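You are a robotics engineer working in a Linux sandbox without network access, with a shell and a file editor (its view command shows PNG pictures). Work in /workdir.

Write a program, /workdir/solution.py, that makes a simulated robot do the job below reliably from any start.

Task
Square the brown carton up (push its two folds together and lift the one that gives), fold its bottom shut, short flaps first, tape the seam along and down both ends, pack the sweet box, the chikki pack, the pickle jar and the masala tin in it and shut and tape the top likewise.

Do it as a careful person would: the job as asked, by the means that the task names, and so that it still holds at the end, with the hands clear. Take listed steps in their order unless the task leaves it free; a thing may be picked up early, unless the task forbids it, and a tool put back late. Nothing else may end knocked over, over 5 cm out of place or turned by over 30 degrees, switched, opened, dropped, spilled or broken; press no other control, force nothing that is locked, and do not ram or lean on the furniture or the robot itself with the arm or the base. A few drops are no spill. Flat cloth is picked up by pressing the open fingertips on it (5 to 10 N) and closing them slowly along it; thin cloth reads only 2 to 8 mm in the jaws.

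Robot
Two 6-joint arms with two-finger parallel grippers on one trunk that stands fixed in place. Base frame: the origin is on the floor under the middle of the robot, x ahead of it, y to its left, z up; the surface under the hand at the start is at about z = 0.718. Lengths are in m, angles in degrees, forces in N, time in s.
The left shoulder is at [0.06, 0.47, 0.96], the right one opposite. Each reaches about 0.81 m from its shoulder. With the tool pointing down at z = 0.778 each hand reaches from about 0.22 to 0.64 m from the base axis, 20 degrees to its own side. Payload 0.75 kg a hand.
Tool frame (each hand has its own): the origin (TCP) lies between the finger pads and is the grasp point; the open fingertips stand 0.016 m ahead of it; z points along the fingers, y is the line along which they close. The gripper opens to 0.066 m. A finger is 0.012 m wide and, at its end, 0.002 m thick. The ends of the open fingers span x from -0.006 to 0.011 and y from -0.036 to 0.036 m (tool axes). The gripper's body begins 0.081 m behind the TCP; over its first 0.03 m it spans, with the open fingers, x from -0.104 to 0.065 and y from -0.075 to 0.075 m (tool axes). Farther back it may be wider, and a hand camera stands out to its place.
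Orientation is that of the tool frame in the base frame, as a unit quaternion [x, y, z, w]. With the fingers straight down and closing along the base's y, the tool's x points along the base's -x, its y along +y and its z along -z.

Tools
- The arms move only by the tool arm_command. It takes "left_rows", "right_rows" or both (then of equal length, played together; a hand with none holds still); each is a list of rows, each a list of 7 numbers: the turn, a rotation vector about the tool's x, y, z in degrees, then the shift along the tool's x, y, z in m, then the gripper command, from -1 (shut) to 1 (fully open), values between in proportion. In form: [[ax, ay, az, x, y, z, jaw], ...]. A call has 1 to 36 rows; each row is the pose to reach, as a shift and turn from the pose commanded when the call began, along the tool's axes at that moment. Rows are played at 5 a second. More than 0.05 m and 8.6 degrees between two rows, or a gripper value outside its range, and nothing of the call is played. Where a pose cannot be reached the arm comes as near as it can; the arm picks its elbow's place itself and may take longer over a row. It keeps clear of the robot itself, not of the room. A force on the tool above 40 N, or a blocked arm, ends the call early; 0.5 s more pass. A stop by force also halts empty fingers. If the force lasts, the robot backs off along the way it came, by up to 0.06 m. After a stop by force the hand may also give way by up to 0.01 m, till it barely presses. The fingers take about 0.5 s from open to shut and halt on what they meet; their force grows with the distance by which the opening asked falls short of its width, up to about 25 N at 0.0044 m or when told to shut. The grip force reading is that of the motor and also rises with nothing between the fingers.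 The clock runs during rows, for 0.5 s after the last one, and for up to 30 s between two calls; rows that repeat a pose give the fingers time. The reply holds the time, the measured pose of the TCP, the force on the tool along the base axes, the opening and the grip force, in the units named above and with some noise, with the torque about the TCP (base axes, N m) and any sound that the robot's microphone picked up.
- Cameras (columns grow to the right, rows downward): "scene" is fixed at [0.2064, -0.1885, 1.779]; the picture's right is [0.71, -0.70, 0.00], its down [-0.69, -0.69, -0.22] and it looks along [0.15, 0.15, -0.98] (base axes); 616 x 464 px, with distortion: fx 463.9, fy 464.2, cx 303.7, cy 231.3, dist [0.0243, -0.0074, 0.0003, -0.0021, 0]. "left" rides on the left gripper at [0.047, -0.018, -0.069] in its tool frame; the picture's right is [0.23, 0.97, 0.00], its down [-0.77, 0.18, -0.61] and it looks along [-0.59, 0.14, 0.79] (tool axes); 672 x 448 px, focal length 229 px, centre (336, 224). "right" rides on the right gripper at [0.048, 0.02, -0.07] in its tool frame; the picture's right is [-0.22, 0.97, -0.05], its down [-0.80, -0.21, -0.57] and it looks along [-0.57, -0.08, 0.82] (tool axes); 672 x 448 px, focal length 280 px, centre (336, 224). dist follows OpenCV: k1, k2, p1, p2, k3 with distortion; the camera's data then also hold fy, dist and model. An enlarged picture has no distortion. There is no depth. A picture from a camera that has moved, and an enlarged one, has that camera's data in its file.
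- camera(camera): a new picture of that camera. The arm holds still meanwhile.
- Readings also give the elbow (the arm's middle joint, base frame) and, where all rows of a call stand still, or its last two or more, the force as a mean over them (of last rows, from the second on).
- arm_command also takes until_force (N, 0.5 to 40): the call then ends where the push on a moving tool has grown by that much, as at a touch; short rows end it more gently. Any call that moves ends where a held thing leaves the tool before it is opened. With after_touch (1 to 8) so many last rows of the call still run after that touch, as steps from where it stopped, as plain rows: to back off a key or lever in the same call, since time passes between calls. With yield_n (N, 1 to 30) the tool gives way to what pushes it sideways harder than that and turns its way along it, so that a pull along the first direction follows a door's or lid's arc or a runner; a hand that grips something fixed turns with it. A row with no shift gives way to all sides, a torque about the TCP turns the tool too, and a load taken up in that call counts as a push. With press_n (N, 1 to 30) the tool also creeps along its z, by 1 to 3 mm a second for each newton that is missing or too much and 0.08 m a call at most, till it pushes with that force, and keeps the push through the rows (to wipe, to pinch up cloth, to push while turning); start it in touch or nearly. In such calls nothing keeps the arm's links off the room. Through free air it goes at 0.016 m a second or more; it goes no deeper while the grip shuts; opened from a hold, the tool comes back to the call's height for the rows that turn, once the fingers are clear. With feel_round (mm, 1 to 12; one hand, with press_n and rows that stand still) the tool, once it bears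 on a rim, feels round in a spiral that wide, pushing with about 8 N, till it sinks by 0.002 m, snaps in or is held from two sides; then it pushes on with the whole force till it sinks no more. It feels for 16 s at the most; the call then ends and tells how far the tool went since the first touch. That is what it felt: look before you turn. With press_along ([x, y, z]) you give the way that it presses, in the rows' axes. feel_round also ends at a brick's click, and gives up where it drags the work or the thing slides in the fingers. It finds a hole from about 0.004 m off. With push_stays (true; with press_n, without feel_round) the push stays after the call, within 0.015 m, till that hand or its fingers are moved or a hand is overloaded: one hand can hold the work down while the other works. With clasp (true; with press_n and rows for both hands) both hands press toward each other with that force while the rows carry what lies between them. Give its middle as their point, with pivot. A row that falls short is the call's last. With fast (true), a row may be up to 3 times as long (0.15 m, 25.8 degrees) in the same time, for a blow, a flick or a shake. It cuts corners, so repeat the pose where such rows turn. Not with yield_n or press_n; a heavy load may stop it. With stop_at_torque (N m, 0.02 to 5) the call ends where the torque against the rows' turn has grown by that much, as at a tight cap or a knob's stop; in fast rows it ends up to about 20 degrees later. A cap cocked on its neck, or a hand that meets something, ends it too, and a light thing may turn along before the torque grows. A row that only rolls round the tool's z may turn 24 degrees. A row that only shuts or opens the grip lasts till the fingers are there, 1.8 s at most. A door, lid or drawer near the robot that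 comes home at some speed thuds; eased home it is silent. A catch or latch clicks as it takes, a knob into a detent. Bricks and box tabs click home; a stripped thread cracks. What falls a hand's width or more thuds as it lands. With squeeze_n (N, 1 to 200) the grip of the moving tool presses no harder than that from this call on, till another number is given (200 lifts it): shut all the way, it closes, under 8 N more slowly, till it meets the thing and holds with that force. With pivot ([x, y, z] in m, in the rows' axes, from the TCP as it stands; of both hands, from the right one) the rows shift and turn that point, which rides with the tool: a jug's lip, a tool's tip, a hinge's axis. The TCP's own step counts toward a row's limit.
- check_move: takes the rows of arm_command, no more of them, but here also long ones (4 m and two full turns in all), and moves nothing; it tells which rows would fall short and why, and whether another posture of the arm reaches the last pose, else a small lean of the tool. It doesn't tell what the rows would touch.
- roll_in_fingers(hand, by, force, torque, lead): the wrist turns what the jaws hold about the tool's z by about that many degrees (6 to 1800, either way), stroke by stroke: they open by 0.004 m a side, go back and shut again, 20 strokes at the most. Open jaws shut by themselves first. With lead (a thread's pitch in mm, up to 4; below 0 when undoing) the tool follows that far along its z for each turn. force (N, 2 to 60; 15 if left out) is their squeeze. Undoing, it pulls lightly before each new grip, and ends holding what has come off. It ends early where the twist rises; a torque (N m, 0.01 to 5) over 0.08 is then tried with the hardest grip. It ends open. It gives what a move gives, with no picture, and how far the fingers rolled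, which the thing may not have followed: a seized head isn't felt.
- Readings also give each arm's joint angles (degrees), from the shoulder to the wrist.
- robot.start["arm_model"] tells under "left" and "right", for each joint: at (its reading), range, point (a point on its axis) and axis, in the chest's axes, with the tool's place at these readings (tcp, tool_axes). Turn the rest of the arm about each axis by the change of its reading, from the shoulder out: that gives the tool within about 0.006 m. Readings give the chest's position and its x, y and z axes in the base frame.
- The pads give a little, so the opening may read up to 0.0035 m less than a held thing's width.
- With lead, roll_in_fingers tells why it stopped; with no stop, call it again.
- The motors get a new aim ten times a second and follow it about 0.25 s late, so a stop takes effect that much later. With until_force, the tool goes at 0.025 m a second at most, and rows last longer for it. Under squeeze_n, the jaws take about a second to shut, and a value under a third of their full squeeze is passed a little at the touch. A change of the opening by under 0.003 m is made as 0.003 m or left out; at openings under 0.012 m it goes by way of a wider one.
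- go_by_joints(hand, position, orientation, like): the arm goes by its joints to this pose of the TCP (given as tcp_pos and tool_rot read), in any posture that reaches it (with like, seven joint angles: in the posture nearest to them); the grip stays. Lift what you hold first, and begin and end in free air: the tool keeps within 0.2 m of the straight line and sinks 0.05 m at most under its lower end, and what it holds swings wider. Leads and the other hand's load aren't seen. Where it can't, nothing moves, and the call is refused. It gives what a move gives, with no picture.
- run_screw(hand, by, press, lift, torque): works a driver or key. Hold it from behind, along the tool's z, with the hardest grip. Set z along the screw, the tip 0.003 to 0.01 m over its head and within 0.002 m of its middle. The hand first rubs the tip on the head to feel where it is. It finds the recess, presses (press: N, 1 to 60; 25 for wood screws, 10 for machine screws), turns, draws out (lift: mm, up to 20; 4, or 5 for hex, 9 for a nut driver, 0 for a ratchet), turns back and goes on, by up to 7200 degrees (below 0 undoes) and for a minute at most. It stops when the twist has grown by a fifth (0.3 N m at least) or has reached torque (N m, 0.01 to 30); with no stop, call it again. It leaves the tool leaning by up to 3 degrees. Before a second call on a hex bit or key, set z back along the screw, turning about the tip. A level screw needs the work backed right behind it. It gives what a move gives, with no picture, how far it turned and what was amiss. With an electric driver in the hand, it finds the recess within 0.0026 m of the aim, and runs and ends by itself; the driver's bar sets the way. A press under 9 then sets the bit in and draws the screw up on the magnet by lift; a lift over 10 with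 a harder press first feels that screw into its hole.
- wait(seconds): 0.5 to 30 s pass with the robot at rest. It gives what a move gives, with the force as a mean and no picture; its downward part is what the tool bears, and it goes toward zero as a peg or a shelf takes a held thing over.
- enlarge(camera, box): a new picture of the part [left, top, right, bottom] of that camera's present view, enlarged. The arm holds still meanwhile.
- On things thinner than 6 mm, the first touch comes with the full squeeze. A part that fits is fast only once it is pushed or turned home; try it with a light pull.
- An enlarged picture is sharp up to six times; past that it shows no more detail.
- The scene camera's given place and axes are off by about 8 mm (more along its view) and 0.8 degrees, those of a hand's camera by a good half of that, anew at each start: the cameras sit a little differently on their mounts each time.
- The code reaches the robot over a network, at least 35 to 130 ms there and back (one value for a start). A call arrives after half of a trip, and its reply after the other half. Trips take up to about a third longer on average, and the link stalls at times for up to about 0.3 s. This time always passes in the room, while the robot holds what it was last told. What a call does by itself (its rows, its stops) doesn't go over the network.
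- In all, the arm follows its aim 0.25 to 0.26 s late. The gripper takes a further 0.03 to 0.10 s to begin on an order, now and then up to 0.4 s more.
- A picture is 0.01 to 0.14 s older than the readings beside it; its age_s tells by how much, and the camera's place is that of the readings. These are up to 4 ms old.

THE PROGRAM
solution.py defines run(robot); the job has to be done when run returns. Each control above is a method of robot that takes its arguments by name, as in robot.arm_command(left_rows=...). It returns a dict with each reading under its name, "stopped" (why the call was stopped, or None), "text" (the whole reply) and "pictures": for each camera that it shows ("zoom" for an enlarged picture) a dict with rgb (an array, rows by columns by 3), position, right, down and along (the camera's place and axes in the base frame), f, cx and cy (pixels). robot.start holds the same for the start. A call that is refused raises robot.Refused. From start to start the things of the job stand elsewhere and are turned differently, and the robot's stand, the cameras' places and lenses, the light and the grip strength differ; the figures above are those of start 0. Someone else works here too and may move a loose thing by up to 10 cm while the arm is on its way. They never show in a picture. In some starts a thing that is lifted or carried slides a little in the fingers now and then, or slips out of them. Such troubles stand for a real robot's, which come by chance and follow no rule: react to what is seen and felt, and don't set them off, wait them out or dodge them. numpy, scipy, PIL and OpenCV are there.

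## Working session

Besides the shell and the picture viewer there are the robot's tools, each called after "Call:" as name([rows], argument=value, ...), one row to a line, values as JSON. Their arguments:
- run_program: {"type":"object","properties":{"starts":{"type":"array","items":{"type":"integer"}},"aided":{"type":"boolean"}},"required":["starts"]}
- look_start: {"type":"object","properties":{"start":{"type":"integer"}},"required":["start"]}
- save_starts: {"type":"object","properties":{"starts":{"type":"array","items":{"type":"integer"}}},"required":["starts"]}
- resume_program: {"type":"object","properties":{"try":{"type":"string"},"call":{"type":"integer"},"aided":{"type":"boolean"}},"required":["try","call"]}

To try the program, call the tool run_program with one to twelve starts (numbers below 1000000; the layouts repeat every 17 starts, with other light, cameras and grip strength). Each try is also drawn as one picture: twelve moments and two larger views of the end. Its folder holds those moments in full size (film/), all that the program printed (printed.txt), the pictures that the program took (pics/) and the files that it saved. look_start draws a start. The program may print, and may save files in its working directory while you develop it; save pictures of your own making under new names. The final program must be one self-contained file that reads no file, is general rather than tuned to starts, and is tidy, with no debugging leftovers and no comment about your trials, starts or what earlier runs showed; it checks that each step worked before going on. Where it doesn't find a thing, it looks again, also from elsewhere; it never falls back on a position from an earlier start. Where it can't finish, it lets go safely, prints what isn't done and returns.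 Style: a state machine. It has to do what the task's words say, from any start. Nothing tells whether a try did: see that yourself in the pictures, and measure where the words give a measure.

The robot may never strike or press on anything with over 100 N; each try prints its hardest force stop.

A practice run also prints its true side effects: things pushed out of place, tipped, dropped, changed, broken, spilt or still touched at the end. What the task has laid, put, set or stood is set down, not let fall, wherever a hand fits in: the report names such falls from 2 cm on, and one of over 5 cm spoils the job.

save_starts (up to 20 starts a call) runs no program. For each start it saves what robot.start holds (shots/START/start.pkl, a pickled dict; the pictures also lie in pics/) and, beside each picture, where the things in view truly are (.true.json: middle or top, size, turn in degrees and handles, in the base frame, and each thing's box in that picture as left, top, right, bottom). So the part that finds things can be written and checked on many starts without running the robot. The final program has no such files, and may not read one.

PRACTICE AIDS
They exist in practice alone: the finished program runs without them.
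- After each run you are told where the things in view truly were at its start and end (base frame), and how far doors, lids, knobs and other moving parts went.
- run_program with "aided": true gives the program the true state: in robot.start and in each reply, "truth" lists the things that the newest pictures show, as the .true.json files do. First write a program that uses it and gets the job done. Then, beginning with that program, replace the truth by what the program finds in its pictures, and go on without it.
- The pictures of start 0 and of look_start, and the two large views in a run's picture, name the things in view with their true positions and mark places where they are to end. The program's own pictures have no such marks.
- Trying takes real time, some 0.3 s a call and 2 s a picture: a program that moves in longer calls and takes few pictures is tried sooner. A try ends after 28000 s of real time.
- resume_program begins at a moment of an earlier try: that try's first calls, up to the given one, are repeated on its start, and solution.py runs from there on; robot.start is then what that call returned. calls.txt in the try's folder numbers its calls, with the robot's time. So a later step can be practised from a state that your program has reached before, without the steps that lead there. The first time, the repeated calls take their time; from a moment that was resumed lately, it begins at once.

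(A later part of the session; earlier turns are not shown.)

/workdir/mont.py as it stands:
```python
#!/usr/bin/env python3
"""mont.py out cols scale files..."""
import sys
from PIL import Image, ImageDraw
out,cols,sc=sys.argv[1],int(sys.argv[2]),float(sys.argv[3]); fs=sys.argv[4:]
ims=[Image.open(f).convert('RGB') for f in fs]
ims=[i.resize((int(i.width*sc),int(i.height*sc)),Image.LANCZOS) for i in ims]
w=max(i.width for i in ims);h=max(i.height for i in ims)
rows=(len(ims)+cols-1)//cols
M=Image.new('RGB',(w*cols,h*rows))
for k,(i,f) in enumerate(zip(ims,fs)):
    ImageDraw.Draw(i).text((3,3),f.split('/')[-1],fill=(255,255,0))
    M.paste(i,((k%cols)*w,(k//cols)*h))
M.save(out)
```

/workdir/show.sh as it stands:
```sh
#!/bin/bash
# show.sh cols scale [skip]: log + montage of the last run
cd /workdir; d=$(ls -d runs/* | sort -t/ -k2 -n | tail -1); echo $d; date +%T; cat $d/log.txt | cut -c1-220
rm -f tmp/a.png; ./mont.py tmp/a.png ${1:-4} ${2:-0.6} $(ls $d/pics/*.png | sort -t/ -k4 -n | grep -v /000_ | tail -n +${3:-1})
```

Call:
run_program(starts=[2], aided=true)

```text
start 2: the program ran to its end; ended at 42 s after 20 calls; force stops 1, the hardest at 40 N; side effects: parcel masala is still touched; picture: runs/008_start2/film.png
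truly, at the start (base frame, m): brown carton middle [0.467, -0.07, 0.713], turned -84.0 degrees; sweet box middle [0.398, 0.142, 0.728], turned 170.0 degrees; brown carton inside top [0.418, -0.075, 0.79], turned -84.0 degrees; chikki pack middle [0.403, 0.253, 0.725], turned 167.0 degrees; pickle jar middle [0.271, 0.347, 0.74], turned 69.0 degrees; masala tin middle [0.287, 0.13, 0.734], turned -77.0 degrees; brown carton front bottom flap middle [0.374, -0.079, 0.713], turned to 0.0 degrees (shut 90.0, open 0.0); brown carton left bottom flap middle [0.374, -0.044, 0.719], turned to 0.0 degrees (shut 90.0, open 0.0); brown carton back bottom flap middle [0.388, -0.229, 0.722], turned to 0.0 degrees (shut 90.0, open 0.0); brown carton left wall middle [0.464, -0.035, 0.719], turned to 2.0 degrees (shut 90.0, open 0.0); brown carton back wall middle [0.482, -0.22, 0.722], turned to 178.0 degrees (shut 90.0, open 0.0); brown carton left top flap middle [0.553, -0.027, 0.719], turned to 0.0 degrees (shut 90.0, open 0.0); brown carton front top flap middle [0.561, -0.061, 0.713], turned to 0.0 degrees (shut 90.0, open 0.0); brown carton back top flap middle [0.575, -0.21, 0.722], turned to 0.0 degrees (shut 90.0, open 0.0); red tape gun middle [0.501, -0.437, 0.74], turned 9.0 degrees
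truly, at the end (base frame, m): brown carton middle [0.467, -0.07, 0.713], turned -84.0 degrees; sweet box middle [0.442, 0.484, 0.728], turned 90.0 degrees; brown carton inside top [0.418, -0.075, 0.79], turned -84.0 degrees; chikki pack middle [0.552, 0.485, 0.725], turned 90.0 degrees; pickle jar middle [0.271, 0.347, 0.74], turned 69.0 degrees; masala tin middle [0.264, 0.074, 0.734], turned -80.0 degrees; brown carton left bottom flap middle [0.374, -0.044, 0.719], turned to 0.0 degrees (shut 90.0, open 0.0); brown carton front bottom flap middle [0.374, -0.079, 0.713], turned to 0.0 degrees (shut 90.0, open 0.0); brown carton left wall middle [0.464, -0.035, 0.719], turned to 2.0 degrees (shut 90.0, open 0.0); brown carton back bottom flap middle [0.388, -0.229, 0.722], turned to 0.0 degrees (shut 90.0, open 0.0); brown carton left top flap middle [0.553, -0.027, 0.719], turned to 0.0 degrees (shut 90.0, open 0.0); brown carton back wall middle [0.482, -0.22, 0.722], turned to 178.0 degrees (shut 90.0, open 0.0); brown carton front top flap middle [0.561, -0.061, 0.713], turned to 0.0 degrees (shut 90.0, open 0.0); brown carton back top flap middle [0.575, -0.21, 0.722], turned to 0.0 degrees (shut 90.0, open 0.0); red tape gun middle [0.501, -0.437, 0.74], turned 9.0 degrees
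truly, parts that move: brown carton front bottom flap turns from 90 (shut) to 0 (open) degrees: 0 at the start, 0 to 0 on the way, 0 at the end; brown carton left bottom flap turns from 90 (shut) to 0 (open) degrees: 0 at the start, 0 to 0 on the way, 0 at the end; brown carton back bottom flap turns from 90 (shut) to 0 (open) degrees: 0 at the start, 0 to 0 on the way, 0 at the end; brown carton left wall turns from 90 (shut) to 0 (open) degrees: 2 at the start, 2 to 2 on the way, 2 at the end; brown carton back wall turns from 90 (shut) to 0 (open) degrees: 178 at the start, 178 to 178 on the way, 178 at the end; brown carton left top flap turns from 90 (shut) to 0 (open) degrees: 0 at the start, 0 to 0 on the way, 0 at the end; brown carton front top flap turns from 90 (shut) to 0 (open) degrees: 0 at the start, 0 to 0 on the way, 0 at the end; brown carton back top flap turns from 90 (shut) to 0 (open) degrees: 0 at the start, 0 to 0 on the way, 0 at the end
76, in shift_good
    B.travel('left',shifted(T,EZ*0.07)); B.settle('left'); B.move(left=T); rp(B,'left',name)
                                                           ~~~~~~^^^^^^^^
  File "solution.py", line 520, in move
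    self.play(paths, **options)
    ~~~~~~~~~^^^^^^^^^^^^^^^^^^
  File "solution.py", line 504, in play
    raise Trouble('a move was stopped: ' + str(self.reply['stopped']))
<run_path>.Trouble: a move was stopped: stopped in row 5 (left hand): the force on the tool passed its limit at 40 N (the readings are from after the stop); the commanded pose is now the measured one
```

```bash
cd /workdir; ./show.sh 1 1
```

```text
runs/008_start2
09:34:55
[3] chikki pack L tip [0.401 0.255 0.005] err [-2.1  2.4 -0.6] [ 0.4  0.2 -0.2] F [-8.  5.  6.] w 0.0659 q [ 33  35 108  -1  36  23]
[5] up L tip [0.401 0.255 0.103] err [-1.4  2.1 -3.1] [ 0.3  0.4 -0. ] F [-0.  0. -9.] w 0.0458 q [ 33  22 106  -1  50  23]
[5] chikki pack c=[0.403, 0.255, 0.822] yaw=167.0 tilt=0 z=[0.809, 0.836]
[9] chikki pack c=[0.552, 0.485, 0.725] yaw=90.0 tilt=0 z=[0.711, 0.738]
[11] sweet box L tip [0.396 0.143 0.005] err [-2.   1.  -1.3] [0.3 0.4 0. ] F [-7.  8.  5.] w 0.0657 q [45 43 90 -1 45 38]
[13] up L tip [0.396 0.142 0.102] err [-2.   0.  -4.2] [0.3 0.4 0.1] F [-0.  0. -9.] w 0.0481 q [45 32 88 -1 58 38]
[13] sweet box c=[0.397, 0.142, 0.825] yaw=170.0 tilt=0 z=[0.808, 0.843]
[17] sweet box c=[0.442, 0.484, 0.728] yaw=90.0 tilt=0 z=[0.711, 0.745]
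[20] TEXT stops so far: 1, the hardest at 40 N
[20] TEXT stopped in row 5 (left hand): the force on the tool passed its limit at 40 N (the readings are from after the stop); the commanded pose is now the measured one
[20] Traceback (most recent call last):
  File "solution.py", line 703, in run
    main(spy)
    ~~~~^^^^^
  File "solution.py", line 789, in main
    shift_good(B,robot,'masala tin',(0.32,0.48),0)
    ~~~~~~~~~~^^^^^^^^^^^^^^^^^^^^^^^^^^^^^^^^^^^^
  File "solution.py", line 776, in shift_good
    B.travel('left',shifted(T,EZ*0.07)); B.settle('left'); B.move(left=T); rp(B,'left',name)
                                                           ~~~~~~^^^^^^^^
  File "solution.py", line 520, in move
    self.play(paths, **options)
    ~~~~~~~~~^^^^^^^^^^^^^^^^^^
  File "solution.py", line 504, in play
    raise Trouble('a move was stopped: ' + str(self.reply['stopped']))
<run_path>.Trouble: a move was stopped: stopped in row 5 (left hand): the force on the tool passed its limit at 40 N (the readings are from after the stop); the commanded pose is now the measured one
Traceback (most recent call last):
  File "/workdir/./mont.py", line 8, in <module>
    w=max(i.width for i in ims);h=max(i.height for i in ims)
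ValueError: max() iterable argument is empty
```

```bash
cd /workdir && ls -la . src exp tmp | head -120
```

```text
.:
total 96
drwxr-xr-x  9 agent agent  4096 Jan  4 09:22 .
drwxr-xr-x 22 root  root   4096 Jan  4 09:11 ..
-rw-r--r--  1 agent agent  3669 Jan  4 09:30 dv.py
drwxr-xr-x  2 agent agent  4096 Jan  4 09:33 exp
-rwxr-xr-x  1 agent agent   593 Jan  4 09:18 mk.py
-rwxr-xr-x  1 agent agent   587 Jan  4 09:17 mont.py
drwxr-xr-x  2 agent agent  4096 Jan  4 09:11 pics
drwxr-xr-x 11 agent agent  4096 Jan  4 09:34 runs
drwxr-xr-x 19 agent agent  4096 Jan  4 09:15 shots
-rwxr-xr-x  1 agent agent   307 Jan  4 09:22 show.sh
-rw-r--r--  1 agent agent 39309 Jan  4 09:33 solution.py
drwxr-xr-x  2 agent agent  4096 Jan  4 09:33 src
drwxr-xr-x  3 agent agent  4096 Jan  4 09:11 start0
drwxr-xr-x  2 agent agent  4096 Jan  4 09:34 tmp

exp:
total 28
drwxr-xr-x 2 agent agent 4096 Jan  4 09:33 .
drwxr-xr-x 9 agent agent 4096 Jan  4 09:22 ..
-rw-r--r-- 1 agent agent 1507 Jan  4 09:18 e1.py
-rw-r--r-- 1 agent agent 1477 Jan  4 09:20 e2.py
-rw-r--r-- 1 agent agent 1448 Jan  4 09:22 e3.py
-rw-r--r-- 1 agent agent 1601 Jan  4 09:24 e4.py
-rw-r--r-- 1 agent agent 1898 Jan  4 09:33 e5.py

src:
total 60
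drwxr-xr-x 2 agent agent  4096 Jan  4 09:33 .
drwxr-xr-x 9 agent agent  4096 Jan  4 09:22 ..
-rw-r--r-- 1 agent agent 14488 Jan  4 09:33 arms.py
-rw-r--r-- 1 agent agent  2668 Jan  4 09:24 arms0.py
-rw-r--r-- 1 agent agent  4526 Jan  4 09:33 dev.py
-rw-r--r-- 1 agent agent  5614 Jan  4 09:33 devcal.py
-rw-r--r-- 1 agent agent  3704 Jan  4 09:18 kin.py
-rw-r--r-- 1 agent agent  9059 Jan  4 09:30 vis.py

tmp:
total 8228
drwxr-xr-x 2 agent agent    4096 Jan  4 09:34 .
drwxr-xr-x 9 agent agent    4096 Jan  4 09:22 ..
-rw-r--r-- 1 agent agent  948397 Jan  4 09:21 b.png
-rw-r--r-- 1 agent agent  981514 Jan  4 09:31 cal1.pkl
-rw-r--r-- 1 agent agent    1956 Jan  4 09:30 cal1.py
-rw-r--r-- 1 agent agent    2814 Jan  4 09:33 cal2.py
lrwxrwxrwx 1 agent agent       8 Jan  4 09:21 dv.py -> ../dv.py
-rw-r--r-- 1 agent agent  108483 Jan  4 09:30 fing.pkl
-rw-r--r-- 1 agent agent    2632 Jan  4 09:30 fing.py
-rw-r--r-- 1 agent agent 2334969 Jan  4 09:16 m0.png
-rw-r--r-- 1 agent agent 2201710 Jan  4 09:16 m1.png
-rw-r--r-- 1 agent agent 1798935 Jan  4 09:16 m2.png
-rw-r--r-- 1 agent agent     590 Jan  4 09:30 mounts.pkl
-rw-r--r-- 1 agent agent    1681 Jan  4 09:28 servo.py
-rw-r--r-- 1 agent agent     475 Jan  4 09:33 t.py
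-rw-r--r-- 1 agent agent     380 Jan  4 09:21 t2.py
```

```bash
cd /workdir && cat src/kin.py src/arms.py
```

```text
import math

import cv2
import numpy as np
from scipy import ndimage, optimize
from scipy.spatial.transform import Rotation

HANDS = ('left', 'right')
SIDE = {'left': 1.0, 'right': -1.0}
EX, EY, EZ = np.eye(3)


# ---------------------------------------------------------------- geometry

def vec(*a):
    return np.array(a, float)


def unit(v):
    v = np.asarray(v, float)
    return v / np.linalg.norm(v)


def sind(a):
    return math.sin(math.radians(a))


def cosd(a):
    return math.cos(math.radians(a))


def wrap(a):
    return (a + 180.0) % 360.0 - 180.0


def heading(v):
    return math.degrees(math.atan2(v[1], v[0]))


def rot(axis, deg):
    return cv2.Rodrigues(unit(axis) * math.radians(deg))[0]


def rotvec(R):
    return Rotation.from_matrix(R).as_rotvec(degrees=True)


def pose(p=(0, 0, 0), R=None):
    T = np.eye(4)
    T[:3, 3] = p
    if R is not None:
        T[:3, :3] = R
    return T


def inv(T):
    return pose(-T[:3, :3].T @ T[:3, 3], T[:3, :3].T)


def apply(T, pts):
    return np.asarray(pts, float) @ T[:3, :3].T + T[:3, 3]


def shifted(T, d):
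    return pose(T[:3, 3] + d, T[:3, :3])


def turned(T, point, axis, deg):
    R = rot(axis, deg)
    return pose(point + R @ (T[:3, 3] - point), R @ T[:3, :3])


def axes(z, y):
    """Tool axes with the fingers along z, closing as nearly along y as can be."""
    z = unit(z)
    y = unit(y - z * np.dot(y, z))
    return np.column_stack([np.cross(y, z), y, z])


def placed(R, own, at):
    """The pose with axes R that brings its own point `own` to `at`."""
    return pose(np.asarray(at, float) - R @ np.asarray(own, float), R)


def gap(A, B):
    """Distance and angle between two poses."""
    return np.linalg.norm(A[:3, 3] - B[:3, 3]), np.linalg.norm(rotvec(A[:3, :3].T @ B[:3, :3]))


def blend(A, B, t):
    r = np.radians(rotvec(A[:3, :3].T @ B[:3, :3])) * t
    return pose(A[:3, 3] * (1 - t) + B[:3, 3] * t, A[:3, :3] @ cv2.Rodrigues(r)[0])


# ---------------------------------------------------------------- kinematics

UPPER_ARM, FOREARM, HAND_LEN, ELBOW_SKEW = 0.30594, 0.3, 0.2, 11.31
JOINT_LO = vec(-175, -104, 2, -175, -105, -175)
JOINT_HI = vec(175, 70, 178, 175, 126, 175)


def shoulder(hand):
    return vec(0.06, 0.47 * SIDE[hand], 0.96)


def forward(hand, q):
    """Tool pose, elbow and wrist for six joint angles."""
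    s = SIDE[hand]
    R = rot(EZ, -s * q[0])
    elbow = shoulder(hand) + R @ rot(EY, q[1] + ELBOW_SKEW) @ EZ * UPPER_ARM
    R = R @ rot(EY, q[1] + q[2])
    wrist = elbow + R @ EZ * FOREARM
    R = R @ rot(EZ, -s * q[3]) @ rot(EY, q[4]) @ rot(EZ, -s * q[5])
    return pose(wrist + R @ EZ * HAND_LEN, R), elbow, wrist


def postures(hand, T):
    """The two elbow-up joint solutions for a tool pose (none if it is out of reach)."""
    s = SIDE[hand]
    w = T[:3, 3] - T[:3, 2] * HAND_LEN - shoulder(hand)
    d = np.linalg.norm(w)
    if not 0.05 < d < UPPER_ARM + FOREARM - 1e-4:
        return []
    lift = math.degrees(math.acos((UPPER_ARM ** 2 + d * d - FOREARM ** 2) / (2 * UPPER_ARM * d)))
    bend = 180 - math.degrees(math.acos((UPPER_ARM ** 2 + FOREARM ** 2 - d * d) / (2 * UPPER_ARM * FOREARM)))
    upper = math.degrees(math.atan2(math.hypot(w[0], w[1]), w[2])) - lift
    M = (rot(EZ, heading(w)) @ rot(EY, upper + bend)).T @ T[:3, :3]
    b = math.degrees(math.acos(max(-1.0, min(1.0, M[2, 2]))))
    a, c = heading(M[:2, 2]), heading((-M[2, 0], M[2, 1]))
    arm = [-s * heading(w), upper - ELBOW_SKEW, bend + ELBOW_SKEW]
    return [vec(*arm, wrap(-s * a), b, wrap(-s * c)), vec(*arm, wrap(180 - s * a), -b, wrap(180 - s * c))]


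def slack(q):
    """Degrees to the nearest joint limit."""
    return min((q - JOINT_LO).min(), (JOINT_HI - q).min())


# ---------------------------------------------------------------- the arms

class Trouble(Exception):
    """A step did not go as planned."""


TIP = vec(0.004, 0.0, 0.016)
OPEN = 0.066
STIFFNESS = vec(150, 115, 300, 25, 70, 10)
PLATFORM = (pose((-0.1, 0, 0.81)), vec(0.28, 0.61, 0.025))


def twist(p):
    return pose(p[:3], cv2.Rodrigues(np.radians(p[3:6]))[0])


def hand_balls(width):
    """Balls (x, y, z, radius) that fill the gripper, in the tool's axes."""
    balls = [(0.054, 0, -0.082, 0.017), (0.03, 0, -0.09, 0.012), (-0.03, 0, -0.1, 0.016), (-0.055, 0, -0.125, 0.018),
             (-0.075, 0, -0.122, 0.026), (-0.097, 0, -0.113, 0.026), (0, 0, -0.125, 0.034), (0, 0, -0.16, 0.034)]
    balls += [(0, y, -0.092, 0.024) for y in (-0.058, -0.03, 0, 0.03, 0.058)]
    finger = [(0.004, 0.001, 0.012, 0.004), (0.004, 0.004, 0.001, 0.008), (0.003, 0.008, -0.013, 0.011),
              (0.01, 0.012, -0.03, 0.011), (-0.007, 0.012, -0.03, 0.011), (0.016, 0.016, -0.053, 0.015), (-0.015, 0.016, -0.055, 0.015)]
    return np.array(balls + [(x, s * (y + width / 2), z, r) for x, y, z, r in finger for s in (1, -1)])


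def box_gap(balls, box):
    """The least distance from balls to a box, given as its pose and half sizes."""
    d = np.abs((balls[:, :3] - box[0][:3, 3]) @ box[0][:3, :3]) - box[1]
    return (np.linalg.norm(np.maximum(d, 0), axis=1) + np.minimum(d.max(1), 0) - balls[:, 3]).min()


def ball_gap(a, b):
    return (np.linalg.norm(a[:, None, :3] - b[:, :3], axis=2) - a[:, None, 3] - b[:, 3]).min()


class Arm:
    """One arm: its readings, how it truly stands, and how it answers a command."""

    def __init__(self, hand):
        self.hand = hand
        self.calibrate(np.zeros(18))
        self.mount = None
        self.jaw = 1.0
        self.way = np.zeros(6)
        self.trim = np.zeros(6)
        self.weight = (0.0, np.zeros(3))
        self.push = (np.zeros(3), TIP)
        self.held = np.zeros((0, 4))
        self.sure = False

    def calibrate(self, p):
        at = pose(shoulder(self.hand))
        self.base, self.zero, self.flange = at @ twist(p[:6]) @ inv(at), p[6:12], twist(p[12:18])

    def read(self, reply):
        h = self.hand
        self.q = np.delete(np.asarray(reply[h + '_joint angles'], float), 2)
        self.reading = pose(reply[h + '_tcp_pos'], Rotation.from_quat(reply[h + '_tool_rot']).as_matrix())
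        self.force = np.asarray(reply.get(h + '_mean force', reply[h + '_wrist_force']), float)
        self.width = reply[h + '_grip_width']

    def tool_at(self, q):
        return self.base @ forward(self.hand, q + self.zero)[0] @ self.flange

    @property
    def tool(self):
        """Where the tool truly is."""
        rest = inv(forward(self.hand, self.q)[0]) @ self.reading
        return self.base @ forward(self.hand, self.q + self.zero)[0] @ rest @ self.flange

    @property
    def aim(self):
        """Where the tool is meant to be."""
        return self.tool_at(self.goal)

    def solutions(self, T):
        found = postures(self.hand, inv(self.base) @ T @ inv(self.flange))
        return [q - self.zero for q in found if slack(q - self.zero) > 1.5 and q[2] > 20]

    def follow(self, poses, q):
        """The joint path through poses from q on, or None where the arm can't keep to it."""
        path = []
        for T in poses:
            found = self.solutions(T)
            if not found:
                return None
            near = min(found, key=lambda s: np.abs(s - q).sum())
            if np.abs(near - q).max() > 45:
                return None
            path.append(q := near)
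        return path

    def balls(self, q, width=None):
        T, elbow, wrist = forward(self.hand, q + self.zero)
        own = np.vstack([hand_balls(self.width if width is None else width), self.held])
        links = [(*(elbow + (wrist - elbow) * t), r) for t, r in ((0, 0.055), (0.2, 0.04), (0.4, 0.03), (0.6, 0.035), (0.8, 0.042), (1, 0.042))]
        balls = np.vstack([np.c_[apply(T, own[:, :3]), own[:, 3]], links])
        balls[:, :3] = apply(self.base, balls[:, :3])
        return balls

    def order(self, q):
        """The pose to command so that the soft, rubbing joints come to q, bearing the load and the push."""
        self.way = np.clip(self.way + (q - self.goal) / 0.15, -1, 1)
        self.trim *= math.exp(-np.abs(q - self.goal).max() / 25)
        self.goal = q
        T, elbow, wrist = forward(self.hand, q)
        top, side = shoulder(self.hand), SIDE[self.hand]
        out = rot(EZ, -side * q[0]) @ EX
        fore = unit(wrist - elbow)
        pitch = np.cross(EZ, out)
        lever = out @ (elbow - top + 0.65 * (wrist - elbow) + 0.06 * T[:3, 2])
        sag = vec(0, 3.7 * lever, 1.0 * out @ (wrist - elbow), 0, 0.2 * out @ T[:3, 2], 0)
        rub = vec(0.14, 0.29 + 2.1 * abs(lever), 0.33, 0.15, 0.25, 0.1)
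        joints = zip((-side * EZ, pitch, pitch, -side * fore, rot(fore, -side * q[3]) @ pitch, -side * T[:3, 2]),
                     (top, top, elbow, wrist, wrist, wrist))
        efforts = [(self.weight[0] * EZ, apply(T, self.weight[1])), (self.push[0], apply(T, self.push[1]))]
        torque = np.array([sum(axis @ np.cross(at - point, force) for force, at in efforts) for axis, point in joints])
        return forward(self.hand, q - sag + rub * self.way + self.trim + np.degrees(torque / STIFFNESS))[0]


class Body:
    """Both arms, moved in true base coordinates."""

    def __init__(self, robot):
        self.robot = robot
        self.arms = {h: Arm(h) for h in HANDS}
        self.table = 0.735
        self.things = {}
        self.take(robot.start)
        for arm in self.arms.values():
            self.guess_command(arm)

    def __getitem__(self, hand):
        return self.arms[hand]

    def take(self, reply):
        self.reply = reply
        for arm in self.arms.values():
            arm.read(reply)

    @staticmethod
    def guess_command(arm):
        arm.goal, arm.way, arm.trim, arm.sure = arm.q, np.zeros(6), np.zeros(6), False
        arm.push = (np.zeros(3), TIP)
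        arm.command = arm.order(arm.q)

    def rest(self, seconds=0.5):
        self.take(self.robot.wait(seconds=seconds))

    def play(self, paths, **options):
        """Send joint paths of equal length, one row for each posture unless the step is too long."""
        orders = {h: [self[h].command] + [self[h].order(q) for q in path] for h, path in paths.items()}
        rows = {h: [] for h in paths}
        for i in range(len(next(iter(paths.values())))):
            gaps = [gap(o[i], o[i + 1]) for o in orders.values()]
            n = max(1, *(math.ceil(max(d / 0.048, a / 8.3)) for d, a in gaps))
            for h, o in orders.items():
                rows[h] += [blend(o[i], o[i + 1], (k + 1) / n) for k in range(n)]
        count = len(next(iter(rows.values())))
        size = math.ceil(count / math.ceil(count / 36))
        for first in range(0, count, size):
            args = {}
            for h in rows:
                steps = [inv(self[h].command) @ T for T in rows[h][first:first + size]]
                args[h + '_rows'] = [[*map(float, rotvec(D[:3, :3])), *map(float, D[:3, 3]), float(self[h].jaw)] for D in steps]
            self.take(self.robot.arm_command(**args, **options))
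            for h in rows:
                self[h].command = rows[h][first:first + size][-1]
            if self.reply['stopped']:
                for h in rows:
                    self.guess_command(self[h])
                raise Trouble('a move was stopped: ' + str(self.reply['stopped']))

    def move(self, left=None, right=None, speed=0.08, spin=30.0, settle=0.0, **options):
        """Straight moves through the given poses, both hands in step."""
        ways = {h: [p] if isinstance(p, np.ndarray) else list(p) for h, p in zip(HANDS, (left, right)) if p is not None}
        legs = max(map(len, ways.values()))
        ways = {h: [self[h].aim] + w + w[-1:] * (legs - len(w)) for h, w in ways.items()}
        poses = {h: [] for h in ways}
        for i in range(legs):
            n = max(1, *(math.ceil(5 * max(d / speed, a / spin) - 0.2) for d, a in (gap(w[i], w[i + 1]) for w in ways.values())))
            for h, w in ways.items():
                poses[h] += [blend(w[i], w[i + 1], (k + 1) / n) for k in range(n)]
        paths = {h: self[h].follow(p, self[h].goal) for h, p in poses.items()}
        for h, path in paths.items():
            if path is None:
                raise Trouble(f'the {h} hand cannot reach along its path')
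        self.play(paths, **options)
        if settle:
            self.settle(*ways, within=settle)

    def settle(self, *hands, within=0.0015):
        """In free air, trim the command until the hands are where they are meant to be."""
        for _ in range(3):
            off = [h for h in hands if gap(self[h].tool, self[h].aim)[0] > within]
            if not off:
                break
            for h in off:
                arm = self[h]
                path = arm.follow([arm.tool], arm.q)
                miss = arm.goal - (path[0] if path and abs(arm.q[4]) > 10 else arm.q)
                arm.way = np.where(np.abs(miss) > 0.12, np.sign(miss), arm.way)
                arm.trim = np.clip(arm.trim + 0.8 * miss * (np.abs(miss) > 0.12), -2, 2)
            self.play({h: [self[h].goal] * 2 for h in off})

    def grip(self, hand, opening, squeeze=200):
        arm = self[hand]
        arm.jaw = 2 * opening / OPEN - 1
        self.play({hand: [arm.goal] * (3 if squeeze == 200 else 7)}, squeeze_n=squeeze)
        return arm.width

    def press(self, hand, force, at=TIP, rows=3):
        """Lean on what the tool's point `at` touches with about this force, until told otherwise."""
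        arm = self[hand]
        arm.push = (np.asarray(force, float), np.asarray(at, float))
        self.play({hand: [arm.goal] * rows})

    def room(self, hand, q, width=None, skip=()):
        """The least distance between the arm in posture q and everything else."""
        balls = self[hand].balls(q, width)
        other = self[HANDS[hand == 'left']]
        gaps = [box_gap(balls, box) for name, box in self.things.items() if name not in skip]
        gaps.append(box_gap(balls, PLATFORM) - 0.005)
        if 'table' not in skip:
            gaps.append((balls[:, 2] - balls[:, 3]).min() - self.table)
        if 'arm' not in skip:
            gaps.append(ball_gap(balls, other.balls(other.goal)) - 0.01)
        return min(gaps)

    def route(self, hand, goal, margin=0.03):
        """Postures between which the arm can swing freely, from where it is to the goal."""
        start = self[hand].goal
        ends = [(q, min(self.room(hand, q), margin) - 0.003) for q in (start, goal)]

        def free(a, b):
            n = math.ceil(np.abs((b - a) * (1, 1, 1, 0.4, 0.5, 0.4)).max() / 2.5)
            for k in sorted(range(1, n + 1), key=lambda k: -(k & -k)):
                q = a + (b - a) * k / n
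                if self.room(hand, q) < min(margin, *(room + 0.0008 * np.abs(q - end).max() for end, room in ends)):
                    return False
            return True

        if free(start, goal):
            return [start, goal]
        rng = np.random.default_rng(0)
        reached = ([[start]], [[goal]])
        for attempt in range(900):
            side = attempt % 2
            way = reached[side][rng.integers(len(reached[side])) if attempt > 60 else 0]
            toward = (goal, start)[side] - way[-1]
            q = way[-1] + toward * rng.uniform(0, 0.7) + rng.normal(0, 1, 6) * vec(10, 8, 10, 15, 15, 15) * min(0.3 + attempt / 80, 2.5)
            q[1] -= rng.uniform(0, 25)
            q = np.clip(q, np.maximum(JOINT_LO + 5, vec(-60, -45, 25, -175, -175, -175)), np.minimum(JOINT_HI - 5, vec(95, 65, 150, 175, 175, 175)))
            if not free(way[-1], q):
                continue
            reached[side].append(way + [q])
            for rest in sorted(reached[1 - side], key=lambda w: np.abs(w[-1] - q).sum())[:3]:
                if free(q, rest[-1]):
                    whole = (way + [q] + rest[::-1])[::1 - 2 * side]
                    short = [0]
                    while short[-1] < len(whole) - 1:
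                        i = short[-1]
                        short.append(next(j for j in range(len(whole) - 1, i, -1) if j == i + 1 or free(whole[i], whole[j])))
                    return [whole[i] for i in short]
        raise Trouble(f'no free way for the {hand} arm')

    def posture_for(self, hand, poses):
        """The joint path through these poses that suits the arm best, or None."""
        arm = self[hand]
        fine = [poses[0]]
        for A, B in zip(poses, poses[1:]):
            d, a = gap(A, B)
            n = max(1, math.ceil(max(d / 0.02, a / 8)))
            fine += [blend(A, B, (k + 1) / n) for k in range(n)]
        paths = [p for p in (arm.follow(fine, q) for q in arm.solutions(poses[0])) if p]
        return min(paths, key=lambda p: np.abs(p[0] - arm.goal).sum() + 2 * abs(p[0][3]), default=None)

    def travel(self, hand, target, then=()):
        """Go round everything to a pose, in a posture from which the poses in `then` can follow; or to a posture."""
        arm = self[hand]
        if target.ndim == 2:
            path = self.posture_for(hand, [target, *then])
            if path is None:
                raise Trouble(f'the {hand} hand cannot reach its work')
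            target = path[0]
        if not arm.sure and self.room(hand, arm.goal) > 0.02:
            T = arm.order(arm.goal)
            self.take(self.robot.go_by_joints(hand=hand, position=T[:3, 3].tolist(), like=np.insert(arm.goal, 2, 0).tolist(),
                                              orientation=Rotation.from_matrix(T[:3, :3]).as_quat().tolist()))
            arm.command, arm.sure = T, True
        stops = self.route(hand, target)
        pace = 0.6 if len(arm.held) else 1.0
        path = []
        for a, b in zip(stops, stops[1:]):
            probes = [forward(hand, a + (b - a) * k / 6)[0] for k in range(7)]
            worst = max(max(d / 0.044, t / 7.8) for d, t in map(gap, probes, probes[1:]))
            n = max(1, math.ceil(max(6 * worst, np.abs(b - a).max() / 10) / pace))
            path += [a + (b - a) * k / n for k in [0.4, *range(1, n), n - 0.3, n]]
        self.play({hand: path + path[-1:]})
        if np.abs(arm.q - arm.goal).max() > 12 or gap(arm.tool, arm.aim)[0] > 0.025:
            self.guess_command(arm)
            raise Trouble(f'the {hand} arm did not arrive')
```

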